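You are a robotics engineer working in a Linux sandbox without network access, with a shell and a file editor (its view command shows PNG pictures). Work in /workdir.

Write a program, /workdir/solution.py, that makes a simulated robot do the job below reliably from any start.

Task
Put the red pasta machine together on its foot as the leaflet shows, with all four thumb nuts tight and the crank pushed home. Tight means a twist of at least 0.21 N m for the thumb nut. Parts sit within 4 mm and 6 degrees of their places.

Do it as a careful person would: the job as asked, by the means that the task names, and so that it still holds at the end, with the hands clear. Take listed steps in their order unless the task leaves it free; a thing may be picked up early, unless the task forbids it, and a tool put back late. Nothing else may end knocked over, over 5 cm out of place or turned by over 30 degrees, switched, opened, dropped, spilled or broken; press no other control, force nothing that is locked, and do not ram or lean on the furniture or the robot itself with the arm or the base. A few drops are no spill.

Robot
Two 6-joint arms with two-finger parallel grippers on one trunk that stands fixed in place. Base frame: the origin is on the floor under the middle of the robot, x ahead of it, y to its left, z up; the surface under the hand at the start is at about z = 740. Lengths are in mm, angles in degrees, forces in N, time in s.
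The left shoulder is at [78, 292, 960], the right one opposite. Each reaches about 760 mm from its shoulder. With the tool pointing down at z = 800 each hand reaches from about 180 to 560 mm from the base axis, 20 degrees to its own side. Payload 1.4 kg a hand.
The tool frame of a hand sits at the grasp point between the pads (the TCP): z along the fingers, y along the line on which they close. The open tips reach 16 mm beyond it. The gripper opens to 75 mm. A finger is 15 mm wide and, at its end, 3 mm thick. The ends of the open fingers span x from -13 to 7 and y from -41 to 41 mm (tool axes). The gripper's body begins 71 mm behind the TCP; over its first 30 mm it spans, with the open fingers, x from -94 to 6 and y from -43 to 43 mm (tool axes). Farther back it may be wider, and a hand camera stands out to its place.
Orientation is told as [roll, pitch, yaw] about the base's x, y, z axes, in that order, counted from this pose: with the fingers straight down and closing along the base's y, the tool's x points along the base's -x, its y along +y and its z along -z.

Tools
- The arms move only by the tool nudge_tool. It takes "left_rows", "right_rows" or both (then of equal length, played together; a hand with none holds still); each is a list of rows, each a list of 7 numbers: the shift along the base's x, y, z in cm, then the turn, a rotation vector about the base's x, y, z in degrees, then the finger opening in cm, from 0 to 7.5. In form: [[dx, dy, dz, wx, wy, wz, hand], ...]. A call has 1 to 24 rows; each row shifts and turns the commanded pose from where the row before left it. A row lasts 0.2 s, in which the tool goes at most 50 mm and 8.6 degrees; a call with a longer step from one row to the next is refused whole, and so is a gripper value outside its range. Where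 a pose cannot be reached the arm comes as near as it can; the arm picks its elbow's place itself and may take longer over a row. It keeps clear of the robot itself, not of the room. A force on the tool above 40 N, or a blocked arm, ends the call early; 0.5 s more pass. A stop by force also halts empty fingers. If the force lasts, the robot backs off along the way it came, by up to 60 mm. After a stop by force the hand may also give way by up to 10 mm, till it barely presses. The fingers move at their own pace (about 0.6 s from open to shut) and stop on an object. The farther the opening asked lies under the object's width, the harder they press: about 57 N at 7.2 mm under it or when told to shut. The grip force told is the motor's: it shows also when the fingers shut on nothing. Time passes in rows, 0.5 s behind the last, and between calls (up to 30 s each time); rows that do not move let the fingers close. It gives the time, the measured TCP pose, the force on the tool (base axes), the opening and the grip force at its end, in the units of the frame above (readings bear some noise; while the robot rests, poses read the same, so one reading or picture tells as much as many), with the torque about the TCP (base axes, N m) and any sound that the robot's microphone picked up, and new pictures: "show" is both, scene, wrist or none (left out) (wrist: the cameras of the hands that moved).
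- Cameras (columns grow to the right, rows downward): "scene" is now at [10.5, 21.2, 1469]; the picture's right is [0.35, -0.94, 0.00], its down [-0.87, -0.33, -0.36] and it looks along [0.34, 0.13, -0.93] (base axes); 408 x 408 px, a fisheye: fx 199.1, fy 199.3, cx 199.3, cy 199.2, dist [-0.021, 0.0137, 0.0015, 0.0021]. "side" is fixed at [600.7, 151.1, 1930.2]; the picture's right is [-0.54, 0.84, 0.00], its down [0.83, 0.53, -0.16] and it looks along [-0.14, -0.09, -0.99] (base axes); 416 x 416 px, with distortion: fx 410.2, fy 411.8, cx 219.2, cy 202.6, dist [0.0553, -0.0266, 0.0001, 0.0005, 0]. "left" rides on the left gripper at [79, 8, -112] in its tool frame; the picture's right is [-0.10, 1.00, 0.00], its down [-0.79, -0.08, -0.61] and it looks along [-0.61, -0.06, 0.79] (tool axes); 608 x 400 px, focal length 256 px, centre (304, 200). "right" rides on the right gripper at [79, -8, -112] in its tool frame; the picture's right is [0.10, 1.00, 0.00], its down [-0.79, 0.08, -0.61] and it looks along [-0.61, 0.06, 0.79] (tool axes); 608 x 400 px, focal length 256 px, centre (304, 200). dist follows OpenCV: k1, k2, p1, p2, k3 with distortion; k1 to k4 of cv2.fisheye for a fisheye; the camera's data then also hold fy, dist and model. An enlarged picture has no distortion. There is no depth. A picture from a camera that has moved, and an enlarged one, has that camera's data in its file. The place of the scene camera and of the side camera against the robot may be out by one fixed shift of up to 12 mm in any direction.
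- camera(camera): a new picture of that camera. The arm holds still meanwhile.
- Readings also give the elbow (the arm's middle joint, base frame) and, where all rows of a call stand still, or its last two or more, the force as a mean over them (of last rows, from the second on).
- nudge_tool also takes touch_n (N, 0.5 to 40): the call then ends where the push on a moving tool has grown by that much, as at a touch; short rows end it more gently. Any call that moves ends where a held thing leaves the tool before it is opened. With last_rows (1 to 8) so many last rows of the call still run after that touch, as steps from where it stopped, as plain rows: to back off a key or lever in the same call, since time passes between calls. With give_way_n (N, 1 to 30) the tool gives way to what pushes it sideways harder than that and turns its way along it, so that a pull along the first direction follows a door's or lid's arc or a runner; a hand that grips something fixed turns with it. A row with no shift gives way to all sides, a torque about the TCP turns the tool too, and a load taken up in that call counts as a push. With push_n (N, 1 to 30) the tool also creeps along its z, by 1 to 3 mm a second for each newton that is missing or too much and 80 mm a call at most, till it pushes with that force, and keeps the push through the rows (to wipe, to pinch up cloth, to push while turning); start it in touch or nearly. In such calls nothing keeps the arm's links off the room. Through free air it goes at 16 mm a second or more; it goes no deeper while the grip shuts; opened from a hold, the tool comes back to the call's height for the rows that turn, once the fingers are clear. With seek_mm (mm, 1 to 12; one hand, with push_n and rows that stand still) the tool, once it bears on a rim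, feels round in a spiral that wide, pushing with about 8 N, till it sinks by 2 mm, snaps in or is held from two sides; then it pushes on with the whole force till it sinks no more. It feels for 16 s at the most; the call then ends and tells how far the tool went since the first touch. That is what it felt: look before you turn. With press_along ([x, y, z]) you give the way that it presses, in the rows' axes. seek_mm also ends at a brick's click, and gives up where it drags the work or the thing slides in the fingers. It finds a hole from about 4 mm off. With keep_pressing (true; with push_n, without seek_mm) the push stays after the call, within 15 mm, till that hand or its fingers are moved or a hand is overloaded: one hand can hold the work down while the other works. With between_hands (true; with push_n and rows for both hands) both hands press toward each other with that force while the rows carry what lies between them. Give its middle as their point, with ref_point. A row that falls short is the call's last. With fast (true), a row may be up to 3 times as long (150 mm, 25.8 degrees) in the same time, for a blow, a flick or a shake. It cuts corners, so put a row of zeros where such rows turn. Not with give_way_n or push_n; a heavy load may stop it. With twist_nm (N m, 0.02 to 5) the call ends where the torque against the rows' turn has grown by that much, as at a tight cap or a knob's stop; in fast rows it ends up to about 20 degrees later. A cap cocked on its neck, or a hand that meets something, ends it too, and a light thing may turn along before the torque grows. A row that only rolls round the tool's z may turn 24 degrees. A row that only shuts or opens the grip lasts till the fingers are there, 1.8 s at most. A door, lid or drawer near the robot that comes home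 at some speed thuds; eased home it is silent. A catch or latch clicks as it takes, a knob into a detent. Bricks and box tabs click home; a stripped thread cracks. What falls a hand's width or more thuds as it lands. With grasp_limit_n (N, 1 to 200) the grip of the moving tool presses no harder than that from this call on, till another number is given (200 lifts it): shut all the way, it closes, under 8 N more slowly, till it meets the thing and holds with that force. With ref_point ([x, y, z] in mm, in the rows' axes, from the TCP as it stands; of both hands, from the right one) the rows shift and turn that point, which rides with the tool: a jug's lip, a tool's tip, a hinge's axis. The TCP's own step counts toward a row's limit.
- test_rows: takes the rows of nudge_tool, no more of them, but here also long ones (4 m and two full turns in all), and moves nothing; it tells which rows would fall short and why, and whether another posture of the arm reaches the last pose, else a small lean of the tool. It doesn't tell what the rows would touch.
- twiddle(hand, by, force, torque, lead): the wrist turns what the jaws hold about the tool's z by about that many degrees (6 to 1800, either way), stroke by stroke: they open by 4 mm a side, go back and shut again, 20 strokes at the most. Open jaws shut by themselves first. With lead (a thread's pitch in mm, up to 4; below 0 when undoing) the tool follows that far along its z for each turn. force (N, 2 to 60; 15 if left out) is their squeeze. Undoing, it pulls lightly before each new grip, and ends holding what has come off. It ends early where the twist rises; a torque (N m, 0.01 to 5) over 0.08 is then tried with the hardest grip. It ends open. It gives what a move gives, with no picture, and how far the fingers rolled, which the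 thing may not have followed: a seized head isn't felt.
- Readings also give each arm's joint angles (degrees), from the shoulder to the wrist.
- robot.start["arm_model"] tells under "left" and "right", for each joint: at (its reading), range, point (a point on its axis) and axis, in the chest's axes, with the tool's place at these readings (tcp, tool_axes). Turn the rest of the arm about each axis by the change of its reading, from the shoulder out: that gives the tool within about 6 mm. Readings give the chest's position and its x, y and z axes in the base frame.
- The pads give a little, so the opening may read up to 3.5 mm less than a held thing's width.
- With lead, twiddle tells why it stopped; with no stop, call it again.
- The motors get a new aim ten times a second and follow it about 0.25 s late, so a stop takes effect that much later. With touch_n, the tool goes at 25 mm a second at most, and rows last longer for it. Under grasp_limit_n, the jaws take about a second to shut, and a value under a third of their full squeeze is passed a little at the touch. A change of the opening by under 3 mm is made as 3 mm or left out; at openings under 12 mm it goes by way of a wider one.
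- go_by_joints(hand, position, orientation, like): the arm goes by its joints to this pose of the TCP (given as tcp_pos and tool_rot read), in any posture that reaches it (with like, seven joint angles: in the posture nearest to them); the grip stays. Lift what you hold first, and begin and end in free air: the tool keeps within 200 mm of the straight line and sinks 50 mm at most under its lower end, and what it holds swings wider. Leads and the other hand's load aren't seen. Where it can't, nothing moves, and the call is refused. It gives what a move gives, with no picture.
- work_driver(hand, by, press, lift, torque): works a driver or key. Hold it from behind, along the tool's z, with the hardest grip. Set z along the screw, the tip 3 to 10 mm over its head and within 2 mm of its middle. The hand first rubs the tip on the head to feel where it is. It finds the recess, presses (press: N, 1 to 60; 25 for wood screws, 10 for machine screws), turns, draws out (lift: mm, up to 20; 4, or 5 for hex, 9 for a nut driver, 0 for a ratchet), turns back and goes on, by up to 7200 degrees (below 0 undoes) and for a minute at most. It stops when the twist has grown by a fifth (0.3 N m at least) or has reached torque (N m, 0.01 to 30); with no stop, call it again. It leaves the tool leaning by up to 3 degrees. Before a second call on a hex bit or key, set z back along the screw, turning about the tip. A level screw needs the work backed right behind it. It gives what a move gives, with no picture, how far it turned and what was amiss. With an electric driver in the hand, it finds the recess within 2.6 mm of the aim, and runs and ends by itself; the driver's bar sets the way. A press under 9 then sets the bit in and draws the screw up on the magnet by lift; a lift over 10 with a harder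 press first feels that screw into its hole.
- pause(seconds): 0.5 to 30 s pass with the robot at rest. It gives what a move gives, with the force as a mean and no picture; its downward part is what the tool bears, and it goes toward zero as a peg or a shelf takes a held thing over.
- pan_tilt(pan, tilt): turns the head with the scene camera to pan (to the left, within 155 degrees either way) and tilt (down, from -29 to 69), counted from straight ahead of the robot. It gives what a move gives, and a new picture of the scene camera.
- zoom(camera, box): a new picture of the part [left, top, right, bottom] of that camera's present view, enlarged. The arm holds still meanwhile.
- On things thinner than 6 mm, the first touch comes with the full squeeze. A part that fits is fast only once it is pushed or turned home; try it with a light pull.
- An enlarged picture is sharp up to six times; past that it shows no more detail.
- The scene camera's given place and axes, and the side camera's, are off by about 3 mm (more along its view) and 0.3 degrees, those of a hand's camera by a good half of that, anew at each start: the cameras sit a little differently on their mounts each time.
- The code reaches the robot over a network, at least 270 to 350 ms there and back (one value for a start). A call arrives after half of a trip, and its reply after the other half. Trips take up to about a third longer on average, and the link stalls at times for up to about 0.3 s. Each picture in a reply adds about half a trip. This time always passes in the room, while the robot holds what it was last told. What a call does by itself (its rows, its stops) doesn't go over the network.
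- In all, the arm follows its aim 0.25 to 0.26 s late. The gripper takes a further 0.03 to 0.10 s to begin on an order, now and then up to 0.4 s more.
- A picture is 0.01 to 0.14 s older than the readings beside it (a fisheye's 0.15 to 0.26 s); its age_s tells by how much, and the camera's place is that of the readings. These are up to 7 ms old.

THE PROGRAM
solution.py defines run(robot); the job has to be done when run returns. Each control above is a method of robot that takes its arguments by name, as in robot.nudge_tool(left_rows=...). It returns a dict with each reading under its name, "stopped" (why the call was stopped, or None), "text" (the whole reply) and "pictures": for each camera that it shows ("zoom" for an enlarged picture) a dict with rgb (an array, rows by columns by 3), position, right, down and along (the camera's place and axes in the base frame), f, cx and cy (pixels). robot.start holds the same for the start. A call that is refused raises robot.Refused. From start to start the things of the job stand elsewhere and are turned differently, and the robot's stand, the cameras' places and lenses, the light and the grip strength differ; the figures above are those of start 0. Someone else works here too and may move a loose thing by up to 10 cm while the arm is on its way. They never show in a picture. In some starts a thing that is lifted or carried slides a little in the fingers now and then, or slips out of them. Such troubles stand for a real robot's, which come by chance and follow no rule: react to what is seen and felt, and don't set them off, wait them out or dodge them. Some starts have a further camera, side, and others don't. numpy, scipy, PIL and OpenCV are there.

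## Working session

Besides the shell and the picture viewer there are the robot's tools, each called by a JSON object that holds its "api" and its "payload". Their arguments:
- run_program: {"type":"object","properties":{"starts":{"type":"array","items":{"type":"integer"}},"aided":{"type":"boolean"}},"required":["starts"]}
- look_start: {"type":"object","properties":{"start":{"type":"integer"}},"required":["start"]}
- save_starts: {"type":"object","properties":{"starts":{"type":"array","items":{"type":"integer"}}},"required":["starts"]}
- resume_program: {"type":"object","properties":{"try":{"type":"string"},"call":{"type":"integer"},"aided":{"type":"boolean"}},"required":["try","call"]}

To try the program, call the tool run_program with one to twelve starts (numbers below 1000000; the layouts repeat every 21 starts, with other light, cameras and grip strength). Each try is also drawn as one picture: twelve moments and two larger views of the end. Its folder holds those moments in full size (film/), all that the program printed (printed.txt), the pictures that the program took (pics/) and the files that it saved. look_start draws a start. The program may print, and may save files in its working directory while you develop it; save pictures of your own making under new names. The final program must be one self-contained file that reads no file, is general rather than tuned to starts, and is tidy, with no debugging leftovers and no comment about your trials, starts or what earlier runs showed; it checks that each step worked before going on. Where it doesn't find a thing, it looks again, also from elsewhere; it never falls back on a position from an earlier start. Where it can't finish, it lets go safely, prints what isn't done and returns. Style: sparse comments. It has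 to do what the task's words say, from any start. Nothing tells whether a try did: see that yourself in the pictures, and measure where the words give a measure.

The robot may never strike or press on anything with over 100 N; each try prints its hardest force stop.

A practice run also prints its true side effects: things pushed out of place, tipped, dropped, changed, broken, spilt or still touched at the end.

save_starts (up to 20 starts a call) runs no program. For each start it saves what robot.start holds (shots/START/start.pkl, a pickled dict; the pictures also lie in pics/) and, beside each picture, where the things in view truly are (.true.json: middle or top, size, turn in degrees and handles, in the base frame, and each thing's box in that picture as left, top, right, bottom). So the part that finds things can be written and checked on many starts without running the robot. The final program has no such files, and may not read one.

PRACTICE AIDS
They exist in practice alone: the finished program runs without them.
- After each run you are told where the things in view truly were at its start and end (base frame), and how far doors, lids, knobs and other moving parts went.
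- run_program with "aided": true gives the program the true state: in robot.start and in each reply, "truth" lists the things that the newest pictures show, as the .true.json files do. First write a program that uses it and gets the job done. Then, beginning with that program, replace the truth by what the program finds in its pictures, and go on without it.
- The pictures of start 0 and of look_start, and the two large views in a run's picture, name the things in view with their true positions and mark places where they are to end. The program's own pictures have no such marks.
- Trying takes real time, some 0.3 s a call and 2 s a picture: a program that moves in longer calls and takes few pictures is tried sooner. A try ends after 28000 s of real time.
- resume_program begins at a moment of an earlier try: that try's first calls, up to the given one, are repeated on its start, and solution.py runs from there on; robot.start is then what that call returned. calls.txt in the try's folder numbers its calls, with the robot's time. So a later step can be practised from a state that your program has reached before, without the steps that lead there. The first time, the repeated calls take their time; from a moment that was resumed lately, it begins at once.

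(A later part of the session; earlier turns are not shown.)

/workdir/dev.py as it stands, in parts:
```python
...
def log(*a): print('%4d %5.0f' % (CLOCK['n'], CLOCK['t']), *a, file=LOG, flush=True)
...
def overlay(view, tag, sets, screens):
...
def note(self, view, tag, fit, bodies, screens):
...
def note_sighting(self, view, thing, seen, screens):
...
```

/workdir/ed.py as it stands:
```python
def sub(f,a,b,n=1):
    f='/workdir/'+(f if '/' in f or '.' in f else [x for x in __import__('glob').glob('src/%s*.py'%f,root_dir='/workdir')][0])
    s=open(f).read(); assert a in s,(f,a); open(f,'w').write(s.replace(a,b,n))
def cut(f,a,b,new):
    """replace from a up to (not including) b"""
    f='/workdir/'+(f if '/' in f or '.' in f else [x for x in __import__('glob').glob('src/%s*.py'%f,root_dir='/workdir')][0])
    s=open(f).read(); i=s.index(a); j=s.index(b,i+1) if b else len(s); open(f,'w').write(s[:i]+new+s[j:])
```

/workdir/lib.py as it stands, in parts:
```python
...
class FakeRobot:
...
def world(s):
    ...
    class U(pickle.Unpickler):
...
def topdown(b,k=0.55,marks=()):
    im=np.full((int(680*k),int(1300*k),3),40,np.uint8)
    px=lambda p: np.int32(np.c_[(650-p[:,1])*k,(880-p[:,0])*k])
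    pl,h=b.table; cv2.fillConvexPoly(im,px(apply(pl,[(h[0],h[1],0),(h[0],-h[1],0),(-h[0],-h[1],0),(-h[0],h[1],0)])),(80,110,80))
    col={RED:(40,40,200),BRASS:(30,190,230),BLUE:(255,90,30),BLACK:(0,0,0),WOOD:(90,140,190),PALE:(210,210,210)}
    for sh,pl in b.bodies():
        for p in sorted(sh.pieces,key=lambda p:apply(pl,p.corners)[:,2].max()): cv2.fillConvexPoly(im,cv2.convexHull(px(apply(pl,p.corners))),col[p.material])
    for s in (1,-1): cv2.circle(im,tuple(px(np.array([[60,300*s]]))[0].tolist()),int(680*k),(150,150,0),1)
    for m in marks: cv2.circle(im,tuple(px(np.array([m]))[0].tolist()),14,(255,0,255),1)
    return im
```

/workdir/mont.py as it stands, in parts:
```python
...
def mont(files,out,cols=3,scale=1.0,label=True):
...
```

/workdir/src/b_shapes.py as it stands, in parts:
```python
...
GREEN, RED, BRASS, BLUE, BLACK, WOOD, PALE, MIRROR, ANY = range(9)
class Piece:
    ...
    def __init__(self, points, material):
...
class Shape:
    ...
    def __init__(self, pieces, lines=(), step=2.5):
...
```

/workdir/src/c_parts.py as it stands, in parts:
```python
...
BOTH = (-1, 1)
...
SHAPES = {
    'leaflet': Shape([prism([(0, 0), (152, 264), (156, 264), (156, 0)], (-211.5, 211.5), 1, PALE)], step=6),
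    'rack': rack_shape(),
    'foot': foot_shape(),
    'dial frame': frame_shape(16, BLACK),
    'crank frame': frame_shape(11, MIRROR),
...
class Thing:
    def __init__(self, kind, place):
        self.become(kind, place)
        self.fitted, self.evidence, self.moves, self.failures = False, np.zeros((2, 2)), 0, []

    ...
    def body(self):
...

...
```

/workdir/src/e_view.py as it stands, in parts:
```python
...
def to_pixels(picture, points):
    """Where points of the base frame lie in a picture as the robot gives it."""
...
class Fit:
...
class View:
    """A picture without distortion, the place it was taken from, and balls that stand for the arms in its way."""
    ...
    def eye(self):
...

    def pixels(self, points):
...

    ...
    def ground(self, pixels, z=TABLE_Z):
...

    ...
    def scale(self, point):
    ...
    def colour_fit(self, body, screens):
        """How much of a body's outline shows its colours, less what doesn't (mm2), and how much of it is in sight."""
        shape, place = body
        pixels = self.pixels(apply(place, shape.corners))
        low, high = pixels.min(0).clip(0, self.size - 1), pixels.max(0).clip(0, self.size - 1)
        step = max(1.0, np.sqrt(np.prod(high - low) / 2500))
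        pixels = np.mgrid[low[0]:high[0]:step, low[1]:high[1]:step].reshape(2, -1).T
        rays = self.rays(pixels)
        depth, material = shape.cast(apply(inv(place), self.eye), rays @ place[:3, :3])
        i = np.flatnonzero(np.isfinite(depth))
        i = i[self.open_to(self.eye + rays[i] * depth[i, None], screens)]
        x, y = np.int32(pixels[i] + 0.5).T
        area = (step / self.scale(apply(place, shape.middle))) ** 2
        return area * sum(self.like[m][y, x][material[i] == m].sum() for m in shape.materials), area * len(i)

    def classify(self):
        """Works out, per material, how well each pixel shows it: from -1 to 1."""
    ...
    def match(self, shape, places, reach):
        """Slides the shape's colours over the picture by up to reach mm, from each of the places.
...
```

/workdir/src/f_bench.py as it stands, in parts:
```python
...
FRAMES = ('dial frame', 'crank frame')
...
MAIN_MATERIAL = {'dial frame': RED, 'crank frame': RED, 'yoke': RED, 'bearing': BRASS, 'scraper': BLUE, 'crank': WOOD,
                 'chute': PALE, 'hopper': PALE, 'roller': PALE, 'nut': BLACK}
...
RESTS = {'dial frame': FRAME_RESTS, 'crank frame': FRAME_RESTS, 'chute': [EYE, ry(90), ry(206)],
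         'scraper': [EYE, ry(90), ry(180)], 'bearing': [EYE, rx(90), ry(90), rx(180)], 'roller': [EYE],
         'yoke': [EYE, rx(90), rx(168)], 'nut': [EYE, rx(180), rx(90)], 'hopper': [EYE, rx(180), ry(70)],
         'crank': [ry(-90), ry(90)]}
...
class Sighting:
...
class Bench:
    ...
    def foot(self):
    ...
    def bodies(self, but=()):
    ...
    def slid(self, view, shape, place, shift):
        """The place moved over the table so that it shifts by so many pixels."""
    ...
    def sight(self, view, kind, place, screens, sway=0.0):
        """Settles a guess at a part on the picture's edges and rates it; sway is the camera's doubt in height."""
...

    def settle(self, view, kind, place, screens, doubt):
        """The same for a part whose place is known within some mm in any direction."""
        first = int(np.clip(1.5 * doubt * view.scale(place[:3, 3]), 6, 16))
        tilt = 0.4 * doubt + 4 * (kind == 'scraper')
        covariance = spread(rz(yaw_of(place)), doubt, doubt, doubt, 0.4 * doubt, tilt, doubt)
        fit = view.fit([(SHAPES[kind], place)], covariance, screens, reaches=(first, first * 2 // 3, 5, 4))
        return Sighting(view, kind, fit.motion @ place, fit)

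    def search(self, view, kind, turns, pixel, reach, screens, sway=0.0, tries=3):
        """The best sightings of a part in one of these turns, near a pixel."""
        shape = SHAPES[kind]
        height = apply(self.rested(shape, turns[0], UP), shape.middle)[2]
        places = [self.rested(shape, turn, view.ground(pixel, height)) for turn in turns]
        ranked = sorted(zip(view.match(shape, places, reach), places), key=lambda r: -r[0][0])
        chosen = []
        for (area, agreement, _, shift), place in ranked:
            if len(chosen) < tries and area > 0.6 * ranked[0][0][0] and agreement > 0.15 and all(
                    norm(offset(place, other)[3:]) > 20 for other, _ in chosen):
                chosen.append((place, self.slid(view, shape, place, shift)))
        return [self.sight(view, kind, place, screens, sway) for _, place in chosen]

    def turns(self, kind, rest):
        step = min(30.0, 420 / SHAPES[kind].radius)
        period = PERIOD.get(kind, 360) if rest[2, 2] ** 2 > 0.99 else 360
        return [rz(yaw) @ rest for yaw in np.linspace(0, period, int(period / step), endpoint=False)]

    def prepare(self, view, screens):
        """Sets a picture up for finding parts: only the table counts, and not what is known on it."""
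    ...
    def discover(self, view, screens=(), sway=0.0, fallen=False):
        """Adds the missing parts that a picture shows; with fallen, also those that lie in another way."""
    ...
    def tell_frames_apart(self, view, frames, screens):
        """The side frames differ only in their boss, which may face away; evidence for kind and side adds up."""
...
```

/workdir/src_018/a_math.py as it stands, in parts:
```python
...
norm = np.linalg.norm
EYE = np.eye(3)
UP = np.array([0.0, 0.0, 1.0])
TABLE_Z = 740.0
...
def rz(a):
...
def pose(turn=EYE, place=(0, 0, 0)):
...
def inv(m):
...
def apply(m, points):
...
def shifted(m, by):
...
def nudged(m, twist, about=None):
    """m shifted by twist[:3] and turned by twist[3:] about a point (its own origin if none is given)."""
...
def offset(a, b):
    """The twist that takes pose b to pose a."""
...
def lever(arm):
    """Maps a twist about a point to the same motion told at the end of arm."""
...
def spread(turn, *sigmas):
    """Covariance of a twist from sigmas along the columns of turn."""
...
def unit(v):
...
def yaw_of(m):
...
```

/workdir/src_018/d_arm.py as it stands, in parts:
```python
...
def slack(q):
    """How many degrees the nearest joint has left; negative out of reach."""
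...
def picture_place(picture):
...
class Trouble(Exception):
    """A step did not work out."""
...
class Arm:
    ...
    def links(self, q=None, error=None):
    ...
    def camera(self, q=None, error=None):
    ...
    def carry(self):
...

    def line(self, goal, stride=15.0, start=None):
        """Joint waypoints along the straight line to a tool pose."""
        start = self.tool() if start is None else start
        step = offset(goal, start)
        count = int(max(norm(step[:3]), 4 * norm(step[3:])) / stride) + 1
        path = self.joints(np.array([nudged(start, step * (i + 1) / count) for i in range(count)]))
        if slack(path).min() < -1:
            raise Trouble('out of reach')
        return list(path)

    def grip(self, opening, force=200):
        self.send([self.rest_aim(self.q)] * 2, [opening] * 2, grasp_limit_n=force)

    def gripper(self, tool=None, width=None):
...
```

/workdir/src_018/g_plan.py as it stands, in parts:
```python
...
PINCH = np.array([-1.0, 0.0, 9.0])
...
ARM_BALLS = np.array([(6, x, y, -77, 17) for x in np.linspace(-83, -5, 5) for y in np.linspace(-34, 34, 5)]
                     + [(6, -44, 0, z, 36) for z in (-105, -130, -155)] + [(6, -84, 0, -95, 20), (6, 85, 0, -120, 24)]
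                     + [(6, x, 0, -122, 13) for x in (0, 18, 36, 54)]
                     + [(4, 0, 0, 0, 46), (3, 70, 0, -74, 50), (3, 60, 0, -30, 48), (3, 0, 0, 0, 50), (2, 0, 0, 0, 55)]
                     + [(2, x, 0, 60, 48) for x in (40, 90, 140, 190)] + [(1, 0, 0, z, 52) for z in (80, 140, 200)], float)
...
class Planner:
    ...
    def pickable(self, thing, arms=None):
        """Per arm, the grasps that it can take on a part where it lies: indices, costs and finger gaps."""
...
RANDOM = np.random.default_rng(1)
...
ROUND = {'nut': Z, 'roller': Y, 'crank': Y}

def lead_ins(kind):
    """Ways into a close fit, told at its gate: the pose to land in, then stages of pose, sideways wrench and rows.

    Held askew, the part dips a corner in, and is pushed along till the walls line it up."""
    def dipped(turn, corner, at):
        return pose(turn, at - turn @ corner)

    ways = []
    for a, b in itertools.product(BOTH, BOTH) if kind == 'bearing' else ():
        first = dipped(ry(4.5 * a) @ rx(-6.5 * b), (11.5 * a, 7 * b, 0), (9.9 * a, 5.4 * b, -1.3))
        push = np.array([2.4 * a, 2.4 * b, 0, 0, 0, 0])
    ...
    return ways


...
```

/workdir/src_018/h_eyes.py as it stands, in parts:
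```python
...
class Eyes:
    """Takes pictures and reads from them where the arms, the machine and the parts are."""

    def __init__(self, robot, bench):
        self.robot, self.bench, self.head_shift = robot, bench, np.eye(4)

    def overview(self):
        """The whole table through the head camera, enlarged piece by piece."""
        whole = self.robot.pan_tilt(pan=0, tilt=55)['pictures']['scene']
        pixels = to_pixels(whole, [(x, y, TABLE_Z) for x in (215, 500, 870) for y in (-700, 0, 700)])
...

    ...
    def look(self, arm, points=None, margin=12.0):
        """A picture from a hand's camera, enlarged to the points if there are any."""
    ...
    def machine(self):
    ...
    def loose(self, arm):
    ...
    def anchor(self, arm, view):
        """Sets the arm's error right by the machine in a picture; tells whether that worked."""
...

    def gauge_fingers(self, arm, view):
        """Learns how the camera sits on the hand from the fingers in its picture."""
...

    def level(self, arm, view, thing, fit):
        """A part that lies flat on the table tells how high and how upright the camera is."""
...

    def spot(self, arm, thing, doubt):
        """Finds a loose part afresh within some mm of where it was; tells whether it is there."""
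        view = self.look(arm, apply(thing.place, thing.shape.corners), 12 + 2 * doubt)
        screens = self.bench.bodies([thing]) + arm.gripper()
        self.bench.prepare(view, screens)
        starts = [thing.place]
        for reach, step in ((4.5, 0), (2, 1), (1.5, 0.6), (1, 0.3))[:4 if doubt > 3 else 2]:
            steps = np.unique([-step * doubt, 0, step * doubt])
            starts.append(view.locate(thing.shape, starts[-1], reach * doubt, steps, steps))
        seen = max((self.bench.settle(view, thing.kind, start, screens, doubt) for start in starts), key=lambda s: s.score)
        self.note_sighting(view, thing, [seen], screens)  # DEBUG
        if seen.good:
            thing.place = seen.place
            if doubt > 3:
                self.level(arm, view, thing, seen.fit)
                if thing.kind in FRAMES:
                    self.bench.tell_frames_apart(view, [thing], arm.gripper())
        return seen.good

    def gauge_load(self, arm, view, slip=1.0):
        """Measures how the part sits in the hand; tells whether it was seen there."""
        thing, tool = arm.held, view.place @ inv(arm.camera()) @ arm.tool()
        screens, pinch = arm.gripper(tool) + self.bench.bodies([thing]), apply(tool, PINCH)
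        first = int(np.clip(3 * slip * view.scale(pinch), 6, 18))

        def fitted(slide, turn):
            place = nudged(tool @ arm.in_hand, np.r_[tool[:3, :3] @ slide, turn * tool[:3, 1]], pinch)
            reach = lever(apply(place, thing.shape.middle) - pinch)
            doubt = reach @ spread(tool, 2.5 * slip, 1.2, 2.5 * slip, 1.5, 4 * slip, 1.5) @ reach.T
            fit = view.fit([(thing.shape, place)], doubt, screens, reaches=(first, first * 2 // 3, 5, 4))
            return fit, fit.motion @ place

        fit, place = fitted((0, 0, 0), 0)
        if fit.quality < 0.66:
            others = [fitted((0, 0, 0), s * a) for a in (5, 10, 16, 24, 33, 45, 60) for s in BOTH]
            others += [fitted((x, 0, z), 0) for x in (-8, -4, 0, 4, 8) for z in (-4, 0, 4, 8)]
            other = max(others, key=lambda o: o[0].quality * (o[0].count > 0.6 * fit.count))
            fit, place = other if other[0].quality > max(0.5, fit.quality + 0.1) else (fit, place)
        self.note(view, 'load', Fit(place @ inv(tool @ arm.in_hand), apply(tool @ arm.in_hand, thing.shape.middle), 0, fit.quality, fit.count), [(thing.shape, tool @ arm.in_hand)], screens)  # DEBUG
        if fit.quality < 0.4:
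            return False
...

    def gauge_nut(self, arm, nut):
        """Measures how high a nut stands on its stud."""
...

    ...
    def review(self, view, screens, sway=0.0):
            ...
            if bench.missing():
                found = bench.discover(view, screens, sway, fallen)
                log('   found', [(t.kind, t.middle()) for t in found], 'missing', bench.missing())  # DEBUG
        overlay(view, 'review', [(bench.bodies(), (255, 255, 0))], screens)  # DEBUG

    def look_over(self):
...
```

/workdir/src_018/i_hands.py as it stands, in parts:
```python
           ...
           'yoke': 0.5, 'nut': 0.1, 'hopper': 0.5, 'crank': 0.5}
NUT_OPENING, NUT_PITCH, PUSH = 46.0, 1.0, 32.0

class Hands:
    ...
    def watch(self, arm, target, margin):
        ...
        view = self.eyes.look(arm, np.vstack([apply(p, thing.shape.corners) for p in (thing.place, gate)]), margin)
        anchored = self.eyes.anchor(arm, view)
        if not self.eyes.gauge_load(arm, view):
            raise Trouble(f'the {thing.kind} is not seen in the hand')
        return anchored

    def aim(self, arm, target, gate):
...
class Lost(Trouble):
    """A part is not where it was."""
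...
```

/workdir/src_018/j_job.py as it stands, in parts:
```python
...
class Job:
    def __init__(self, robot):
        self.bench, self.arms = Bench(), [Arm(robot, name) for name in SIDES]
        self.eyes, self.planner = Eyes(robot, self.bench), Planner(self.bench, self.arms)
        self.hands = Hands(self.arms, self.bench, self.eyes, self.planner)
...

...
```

```bash
cd /workdir && export OMP_NUM_THREADS=1 OPENBLAS_NUM_THREADS=1 && (python t_survey.py 0 1 2 3 4 5 6 7 8 9 10 > s1.txt & python t_survey.py 11 12 13 14 15 16 17 18 19 20 > s2.txt; wait; cat s1.txt s2.txt); cat $(ls runs/018_start1/pics/*zoom*.json | sed -n 2p) | head -c 500
```

```text
0 4.9s [519.15  97.43] -0.0 3 [] [] minq (1.33, 'crank')
1 4.4s [519.82   1.84] -0.4 3 [] [] minq (1.26, 'crank')
2 4.6s [513.66 -97.33] 0.4 3 [] [('scraper', array([10.,  0.,  1.]), 2)] minq (1.1, 'crank')
3 4.7s [512.84  -4.25] -0.1 3 [] [('scraper', array([8., 2., 1.]), 0)] minq (1.26, 'crank')
4 4.8s [509.47  -2.16] -0.5 3 [] [] minq (1.16, 'crank')
5 4.7s [510.36  -0.58] -0.0 3 [] [] minq (1.28, 'nut')
6 5.1s [507.81 -43.77] -0.2 3 [] [] minq (1.32, 'crank')
7 4.7s [518.46   4.03] 0.2 3 [] [('roller', array([ 5., -4., -1.]), 2)] minq (1.12, 'roller')
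8 4.6s [517.97   6.5 ] -0.4 3 [] [('scraper', array([ 3., -3., -7.]), -2)] minq (1.3, 'nut')
9 4.2s [ 515.06 -102.64] 0.2 3 [] [] minq (1.13, 'bearing')
10 4.8s [512.83 -45.68] 0.1 3 [] [] minq (1.11, 'crank')
11 4.8s [519.33   2.74] -0.0 3 [] [] minq (1.39, 'crank')
12 3.9s [523.7   47.74] -0.1 3 [] [] minq (1.3, 'crank')
13 4.4s [519.7   98.48] 0.0 3 [] [] minq (1.23, 'crank')
14 3.6s [ 514.97 -107.57] -0.1 3 [] [] minq (1.29, 'crank')
15 4.3s [521.76  -3.02] -0.1 3 [] [] minq (1.17, 'crank')
16 4.5s [517.63  41.81] -0.2 3 [] [] minq (1.14, 'crank')
17 4.2s [518.6   1.8] 0.2 3 [] [] minq (1.16, 'crank')
18 4.8s [509.71   1.04] -0.2 3 [] [] minq (1.1, 'crank')
19 4.0s [ 509.03 -106.7 ] -0.1 3 [] [] minq (1.14, 'crank')
20 4.7s [524.11  50.12] -0.1 3 [] [] minq (1.19, 'crank')
{"position": [33.1, 0.0, 1485.9], "right": [-0.0005, -1.0, 0.0], "down": [-0.8183, 0.0004, -0.5748], "along": [0.5748, -0.0003, -0.8183], "f": 628.4, "cx": 630.1, "cy": 62.1, "age_s": 0.215}
```

```bash
cd /workdir && cat > e2.py <<'E'
from ed import *
cut('f_',"    def settle(self, view","    def search(self",'''    def settle(self, view, kind, place, screens, doubt):
        """The same for a part whose place is known within some mm."""
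        first = int(np.clip(1.5 * doubt * view.scale(place[:3, 3]), 6, 16))
        tilt = 0.3 * doubt + 4 * (kind == 'scraper')
        covariance = spread(rz(yaw_of(place)), doubt, doubt, 0.5 * doubt, 0.3 * doubt, tilt, doubt)
        fit = view.fit([(SHAPES[kind], place)], covariance, screens, reaches=(first, first * 2 // 3, 5, 4))
        return Sighting(view, kind, fit.motion @ place, fit)

    def refind(self, view, thing, screens, doubt):
        """The best sighting of a part that lies within some mm of where it was, and at about the same height."""
        starts, height = [thing.place], thing.middle()[2]
        for reach, step in ((4.5, 0), (2, 1), (1.5, 0.6), (1, 0.3))[:4 if doubt > 3 else 2]:
            middle = apply(starts[-1], thing.shape.middle)
            places = [nudged(starts[-1], np.r_[0, 0, 0, yaw * UP], middle) for yaw in np.unique(np.array([-1, 0, 1]) * step * doubt)]
            (*_, shift), best = max(zip(view.match(thing.shape, places, reach * doubt), places), key=lambda r: r[0][0] * (1 + r[0][1]))
            starts.append(self.slid(view, thing.shape, best, shift))
        middle = apply(starts[-1], thing.shape.middle)
        starts += [shifted(starts[-1], view.ground(view.pixels(middle), height + s * 0.8 * doubt) - middle) for s in BOTH]
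        return max((self.settle(view, thing.kind, start, screens, doubt) for start in starts),
                   key=lambda s: s.score * (1 - 0.06 * ((apply(s.place, thing.shape.middle)[2] - height) / doubt) ** 2))

    def in_machine(self, thing):
        return thing.middle()[2] > TABLE_Z + 35 and (np.abs(apply(inv(self.foot.place), thing.middle())[:2]) < (88, 108)).all()

''')
cut('h_',"    def __init__(self, robot, bench)","    def overview",'''    def __init__(self, robot, bench, arms):
        self.robot, self.bench, self.arms = robot, bench, arms
        self.whole, self.head_shift = None, np.eye(4)

''')
sub('h_',"        whole = self.robot.pan_tilt(","        whole = self.whole = self.robot.pan_tilt(")
sub('j_',"Eyes(robot, self.bench)","Eyes(robot, self.bench, self.arms)")
sub('h_','''    def gauge_fingers(''','''    def glance(self, point):
        """The machine round a point through the head camera, whose place is set right by it."""
        at, half = to_pixels(self.whole, apply(inv(self.head_shift), point)), self.whole['rgb'].shape[1] / 12
        picture = self.robot.zoom(camera='scene', box=[*map(float, at - half), *map(float, at + half)])['pictures']['zoom']
        view = View(picture, self.head_shift @ picture_place(picture))
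        view.balls = np.array([(*apply(links[int(k)], centre), radius) for links in (arm.links() for arm in self.arms)
                               for k, *centre, radius in ARM_BALLS])
        screens = self.loose(self.arms[0]) + self.arms[1].gripper()
        fit = view.fit(self.machine(), spread(EYE, 2, 2, 2, 0.3, 0.3, 0.3), screens, reaches=(7, 5, 4))
        self.note(view, 'glance', fit, self.machine(), screens)  # DEBUG
        if fit.quality > 0.4 and fit.count > 200:
            self.head_shift, view.place = inv(fit.motion) @ self.head_shift, inv(fit.motion) @ view.place
        return view

    def gauge_fingers(''')
cut('h_',"    def spot(self","    def gauge_nut",'''    def spot(self, arm, thing, doubt):
        """Finds a loose part afresh within some mm of where it was; tells whether it is there."""
        bench = self.bench
        if bench.in_machine(thing):
            return self.fix(arm, thing)
        view = self.look(arm, apply(thing.place, thing.shape.corners), 12 + 2 * doubt)
        screens = bench.bodies([thing]) + arm.gripper()
        bench.prepare(view, screens)
        seen = bench.refind(view, thing, screens, doubt)
        if doubt > 3 and (thing.upset or not seen.good or seen.quality < 0.62):
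            others = [s for rest in RESTS[thing.kind] for s in bench.search(
                view, thing.kind, bench.turns(thing.kind, rest), view.pixels(thing.middle()), 30, screens, 3)]
            log('     others', [(round(s.score), round(s.outline), s.good, s.place[2, :3]) for s in [seen] + others])  # DEBUG
            seen = max([seen] + others, key=lambda s: s.good * (s.score + 6 * s.outline) * (1.15 if s is seen else 1))
        self.note_sighting(view, thing, [seen], screens)  # DEBUG
        if seen.good:
            thing.place, thing.upset = seen.place, False
            if doubt > 3:
                self.level(arm, view, thing, seen.fit)
                if thing.kind in FRAMES:
                    bench.tell_frames_apart(view, [thing], arm.gripper())
        return seen.good

    def weigh(self, views, thing, start, covariance, screens, first=10):
        """Fits a part from a start in one or two pictures: how much speaks for the outcome, the fit and the place."""
        fit = views[0].fit([(thing.shape, start)], covariance, screens, np.eye(4), (first, first * 2 // 3, 5, 4), *views[1:])
        place, rating = fit.motion @ start, 6 * (fit.quality - 0.4) * fit.count / views[0].scale(fit.centre)
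        if MAIN_MATERIAL[thing.kind] in (RED, BRASS, BLUE):
            rating += sum(view.classify().colour_fit((thing.shape, place), screens) for view in views) * min(1, 20 / thing.shape.radius) ** 0.5
        return rating, fit, place

    def gauge_load(self, arm, view, slip=1.0, head=None):
        """Measures how the part sits in the hand; tells whether it was seen there."""
        thing, tool = arm.held, view.place @ inv(arm.camera()) @ arm.tool()
        screens, pinch, across = arm.gripper(tool) + self.bench.bodies([thing]), apply(tool, PINCH), tool[:3, 1]
        reach = lever(apply(tool @ arm.in_hand, thing.shape.middle) - pinch)
        doubt = reach @ spread(tool, 2.5 * slip, 1.2, 2.5 * slip, 1.5, 4 * slip, 1.5) @ reach.T
        views, first = [view] + [head] * bool(head), int(np.clip(3 * slip * view.scale(pinch), 6, 18))
        rating, fit, place = self.weigh(views, thing, tool @ arm.in_hand, doubt, screens, first)
        for again in range(2):
            if fit.quality > 0.66 and (again or not head):
                break
            down = unit(np.cross(across, place[:3, np.argmax((thing.shape.high - thing.shape.low) * (1 - np.abs(across @ place[:3, :3])))]))
            twists = [np.r_[s * a * np.cross(down, across) + b * down, 0, 0, 0] for s in BOTH
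                      for a, b in ((4, 0), (8, 0), (14, 0), (20, 0), (0, 4 * s), (0, 8 * s), (6, 4), (6, -4)) if a < thing.shape.radius / 2]
            twists += [np.r_[0, 0, 0, s * a * across] for s in BOTH for a in (5, 10, 16, 24, 33, 45, 60)[:3 if fit.quality > 0.66 else 7]]
            other = max((self.weigh(views, thing, nudged(place, twist, pinch), doubt, screens, first) for twist in twists),
                        key=lambda o: o[0])
            if other[1].quality < 0.5 or other[0] < rating * (1.01 if head else 1.15):
                break
            rating, fit, place = other
        self.note(view, 'load', Fit(place @ inv(tool @ arm.in_hand), apply(tool @ arm.in_hand, thing.shape.middle), 0, fit.quality, fit.count), [(thing.shape, tool @ arm.in_hand)], screens)  # DEBUG
        if head: overlay(head, 'headload', [([(thing.shape, place)], (255, 255, 0))], screens)  # DEBUG
        if fit.quality < 0.4:
            return False
        arm.in_hand = inv(arm.tool()) @ place
        arm.carry()
        return True

    def fix(self, arm, thing):
        """Finds a part in or on the machine near where it is thought to be, with two cameras; tells whether it is there."""
        view = self.look(arm, apply(thing.place, thing.shape.corners), 40)
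        self.anchor(arm, view)
        views, screens = [view, self.glance(thing.middle())], self.bench.bodies([thing]) + arm.gripper()
        rating, fit, place = self.weigh(views, thing, thing.place, spread(EYE, 1.2, 1.2, 1.5, 1, 1, 1), screens)
        for size in (8, 5, 3):
            if fit.quality > 0.66:
                break
            turns = np.clip(size * 70 / thing.shape.radius * np.array([1, 2, 1]), 0, 35)
            starts = [nudged(place, RANDOM.normal(size=6) * np.r_[size, size, size, turns], apply(place, thing.shape.middle))
                      for _ in range(30)]
            doubt = spread(EYE, 5, 5, 5, 5, 8, 5)
            rough = sorted((self.weigh(views[1:], thing, start, doubt, screens, 12) for start in starts), key=lambda r: -r[0])
            other = max((self.weigh(views, thing, r[2], doubt, screens, 16) for r in rough[:8]), key=lambda r: r[0])
            rating, fit, place = other if other[0] > rating + 0.25 * abs(rating) else (rating, fit, place)
        self.note(view, 'fix', Fit(place @ inv(thing.place), thing.middle(), 0, fit.quality, fit.count), [thing.body()], screens)  # DEBUG
        overlay(views[1], 'headfix', [([(thing.shape, place)], (255, 255, 0))], screens)  # DEBUG
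        if fit.quality > 0.5:
            thing.place = place
        return fit.quality > 0.5

    def check_seat(self, arm, thing, seat):
        """Looks at a part that has been let go; tells whether it sits as it should."""
        thing.place, thing.fitted = seat, False
        if not self.fix(arm, thing):
            raise Lost(thing)
        if misfit(thing, seat) < 1:
            thing.place, thing.fitted = seat, True
        return thing.fitted

''')
sub('e_','''        """How much of a body's outline shows its colours, less what doesn't (mm2), and how much of it is in sight."""''','''        """How much of a body shows its colours, less what doesn't (mm2)."""''')
sub('e_',"for m in shape.materials), area * len(i)","for m in shape.materials)")
sub('c_',"self.fitted, self.evidence, self.moves, self.failures = False, np.zeros((2, 2)), 0, []","self.fitted = self.upset = False\n        self.evidence, self.moves, self.failures = np.zeros((2, 2)), 0, []")
sub('h_',"                found = bench.discover(view, screens, sway, fallen)\n","                found = bench.discover(view, screens, sway, fallen)\n                for thing in found:\n                    thing.upset = True\n")
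sub('g_','''def lead_ins(kind):''','''def misfit(thing, seat):
    """How far a part is from its seat; 1 is as far as may be."""
    off = offset(inv(seat) @ thing.place, np.eye(4))
    off[3:] *= 1 - ROUND.get(thing.kind, 0)
    return max(norm(thing.middle() - apply(seat, thing.shape.middle)) / 3.2, norm(off[3:]) / 5)


def lead_ins(kind):''')
sub('i_','''        anchored = self.eyes.anchor(arm, view)
        if not self.eyes.gauge_load(arm, view):
            raise Trouble(f'the {thing.kind} is not seen in the hand')
        return anchored
''','''        head = self.eyes.anchor(arm, view) and thing.kind in END_ON and self.eyes.glance(thing.middle())
        if not self.eyes.gauge_load(arm, view, 1.0, head):
            raise Trouble(f'the {thing.kind} is not seen in the hand')
''')
sub('i_',"NUT_OPENING, NUT_PITCH","# The hand's camera sees these along their length, so the head's has to help.\nEND_ON = ('scraper', 'roller')\nNUT_OPENING, NUT_PITCH")
cut('d_',"        if slack(path).min() < -1:\n            raise Trouble('out of reach')\n        return list(path)","    def grip(",'''        if slack(path[-1]) < -1:
            raise Trouble('out of reach')
        return list(path if np.isfinite(path).all() else np.linspace(self.q, path[-1], count + 1)[1:])

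''')
sub('d_','''    def line(self, goal, stride=15.0, start=None):
        """Joint waypoints along the straight line to a tool pose."""
        start = self.tool() if start is None else start
''','''    def line(self, goal, stride=15.0):
        """Joint waypoints along the straight line to a tool pose."""
        start = self.tool()
''')
E
python e2.py; grep -n "\.line(" src/*.py | grep -c start; cat t_reach.py
```

```text
0
from lib import *
for s in map(int,sys.argv[1:]):
    b,P=world(s); f=b.foot.place
    out=[]
    for t in b.things:
        o=P.pickable(t)
        c=min([v[1][0] for v in o.values()],default=np.inf)
        if c>14: out.append('%s(%d,%d,%d) %.0f'%(t.kind,*t.middle()[:2],yaw_of(t.place),c))
    print(s,'foot %d %d %d'%(*f[:2,3],yaw_of(f)),'|','; '.join(out),flush=True)
```

```bash
cd /workdir && export OMP_NUM_THREADS=1 OPENBLAS_NUM_THREADS=1 && cat > t_unp.py <<'E'
from lib import *
ims=[];U={}
for s in (3,5,6,8,9,10,16,17,18,19):
    b,P=world(s);m=[]
    for i,t in enumerate(b.things):
        if t.kind!='nut' and not P.pickable(t): m.append(t.middle());U.setdefault(s,[]).append(i);print(s,i,t.kind,t.middle(),round(yaw_of(t.place)),t.place[2,:3])
    im=topdown(b,0.48,m);cv2.putText(im,str(s),(5,25),0,0.8,(255,255,255),2);ims.append(im)
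mont(ims,'v/a.png',3,1);print(U)
E
python t_unp.py
```

```text
3 7 bearing [715.81 469.39 755.  ] 141 [-0. -0.  1.]Traceback (most recent call last):
  File "/workdir/t_unp.py", line 7, in <module>
    im=topdown(b,0.48,m);cv2.putText(im,str(s),(5,25),0,0.8,(255,255,255),2);ims.append(im)
  File "/workdir/lib.py", line 50, in topdown
    for p in sorted(sh.pieces,key=lambda p:apply(pl,p.corners)[:,2].max()): cv2.fillConvexPoly(im,cv2.convexHull(px(apply(pl,p.corners))),col[p.material])
                                                                                                                                          ~~~^^^^^^^^^^^^
KeyError: 7
```

View /workdir/v/a.png

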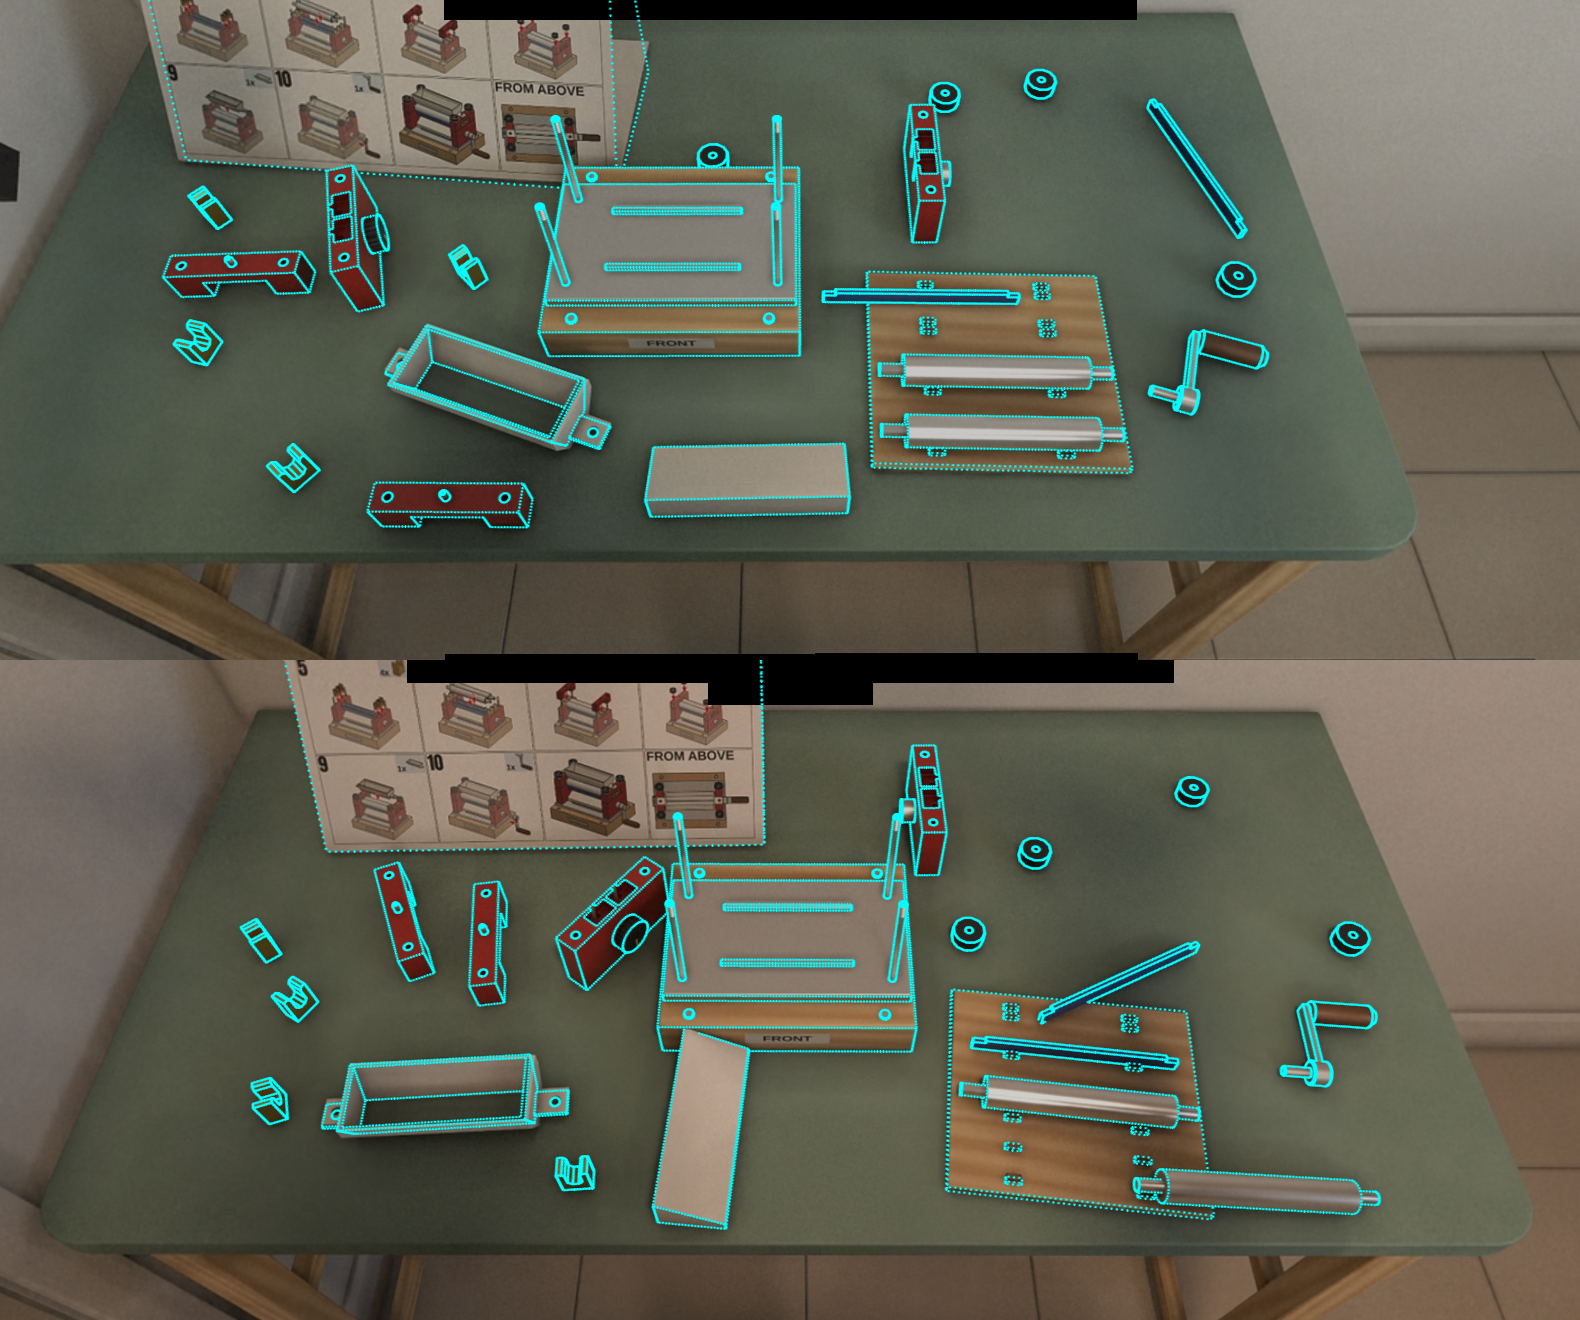

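```bash
cd /workdir && export OMP_NUM_THREADS=1 OPENBLAS_NUM_THREADS=1 && sed -i 's/PALE:(210,210,210)}/PALE:(210,210,210),MIRROR:(210,210,210)}/' lib.py && python t_unp.py
```

```text
3 7 bearing [715.81 469.39 755.  ] 141 [-0. -0.  1.]
5 2 dial frame [717.1  -43.3  770.93] -31 [-0.    0.01  1.  ]
5 8 scraper [ 742.99 -165.87  747.49] 42 [0. 0. 1.]
6 1 yoke [491.48 490.44 760.39] 0 [-0.  0.  1.]
6 9 scraper [ 693.39 -169.89  747.48] -3 [0. 0. 1.]
8 12 chute [406.24  25.5  757.86] 179 [-0. -0.  1.]
9 9 scraper [ 643.15 -154.95  747.51] 16 [ 0. -0.  1.]
10 13 chute [ 674.39 -144.91  757.76] -147 [-0.01  0.    1.  ]
16 1 crank frame [ 753.41 -101.36  770.93] -42 [-0.    0.01  1.  ]
17 9 scraper [692.02 -70.03 747.52] 80 [ 0. -0.  1.]
18 8 scraper [732.36   1.18 747.49] 14 [0. 0. 1.]
19 6 bearing [558.56 426.12 754.99] 123 [ 0. -0.  1.]
{3: [7], 5: [2, 8], 6: [1, 9], 8: [12], 9: [9], 10: [13], 16: [1], 17: [9], 18: [8], 19: [6]}
```

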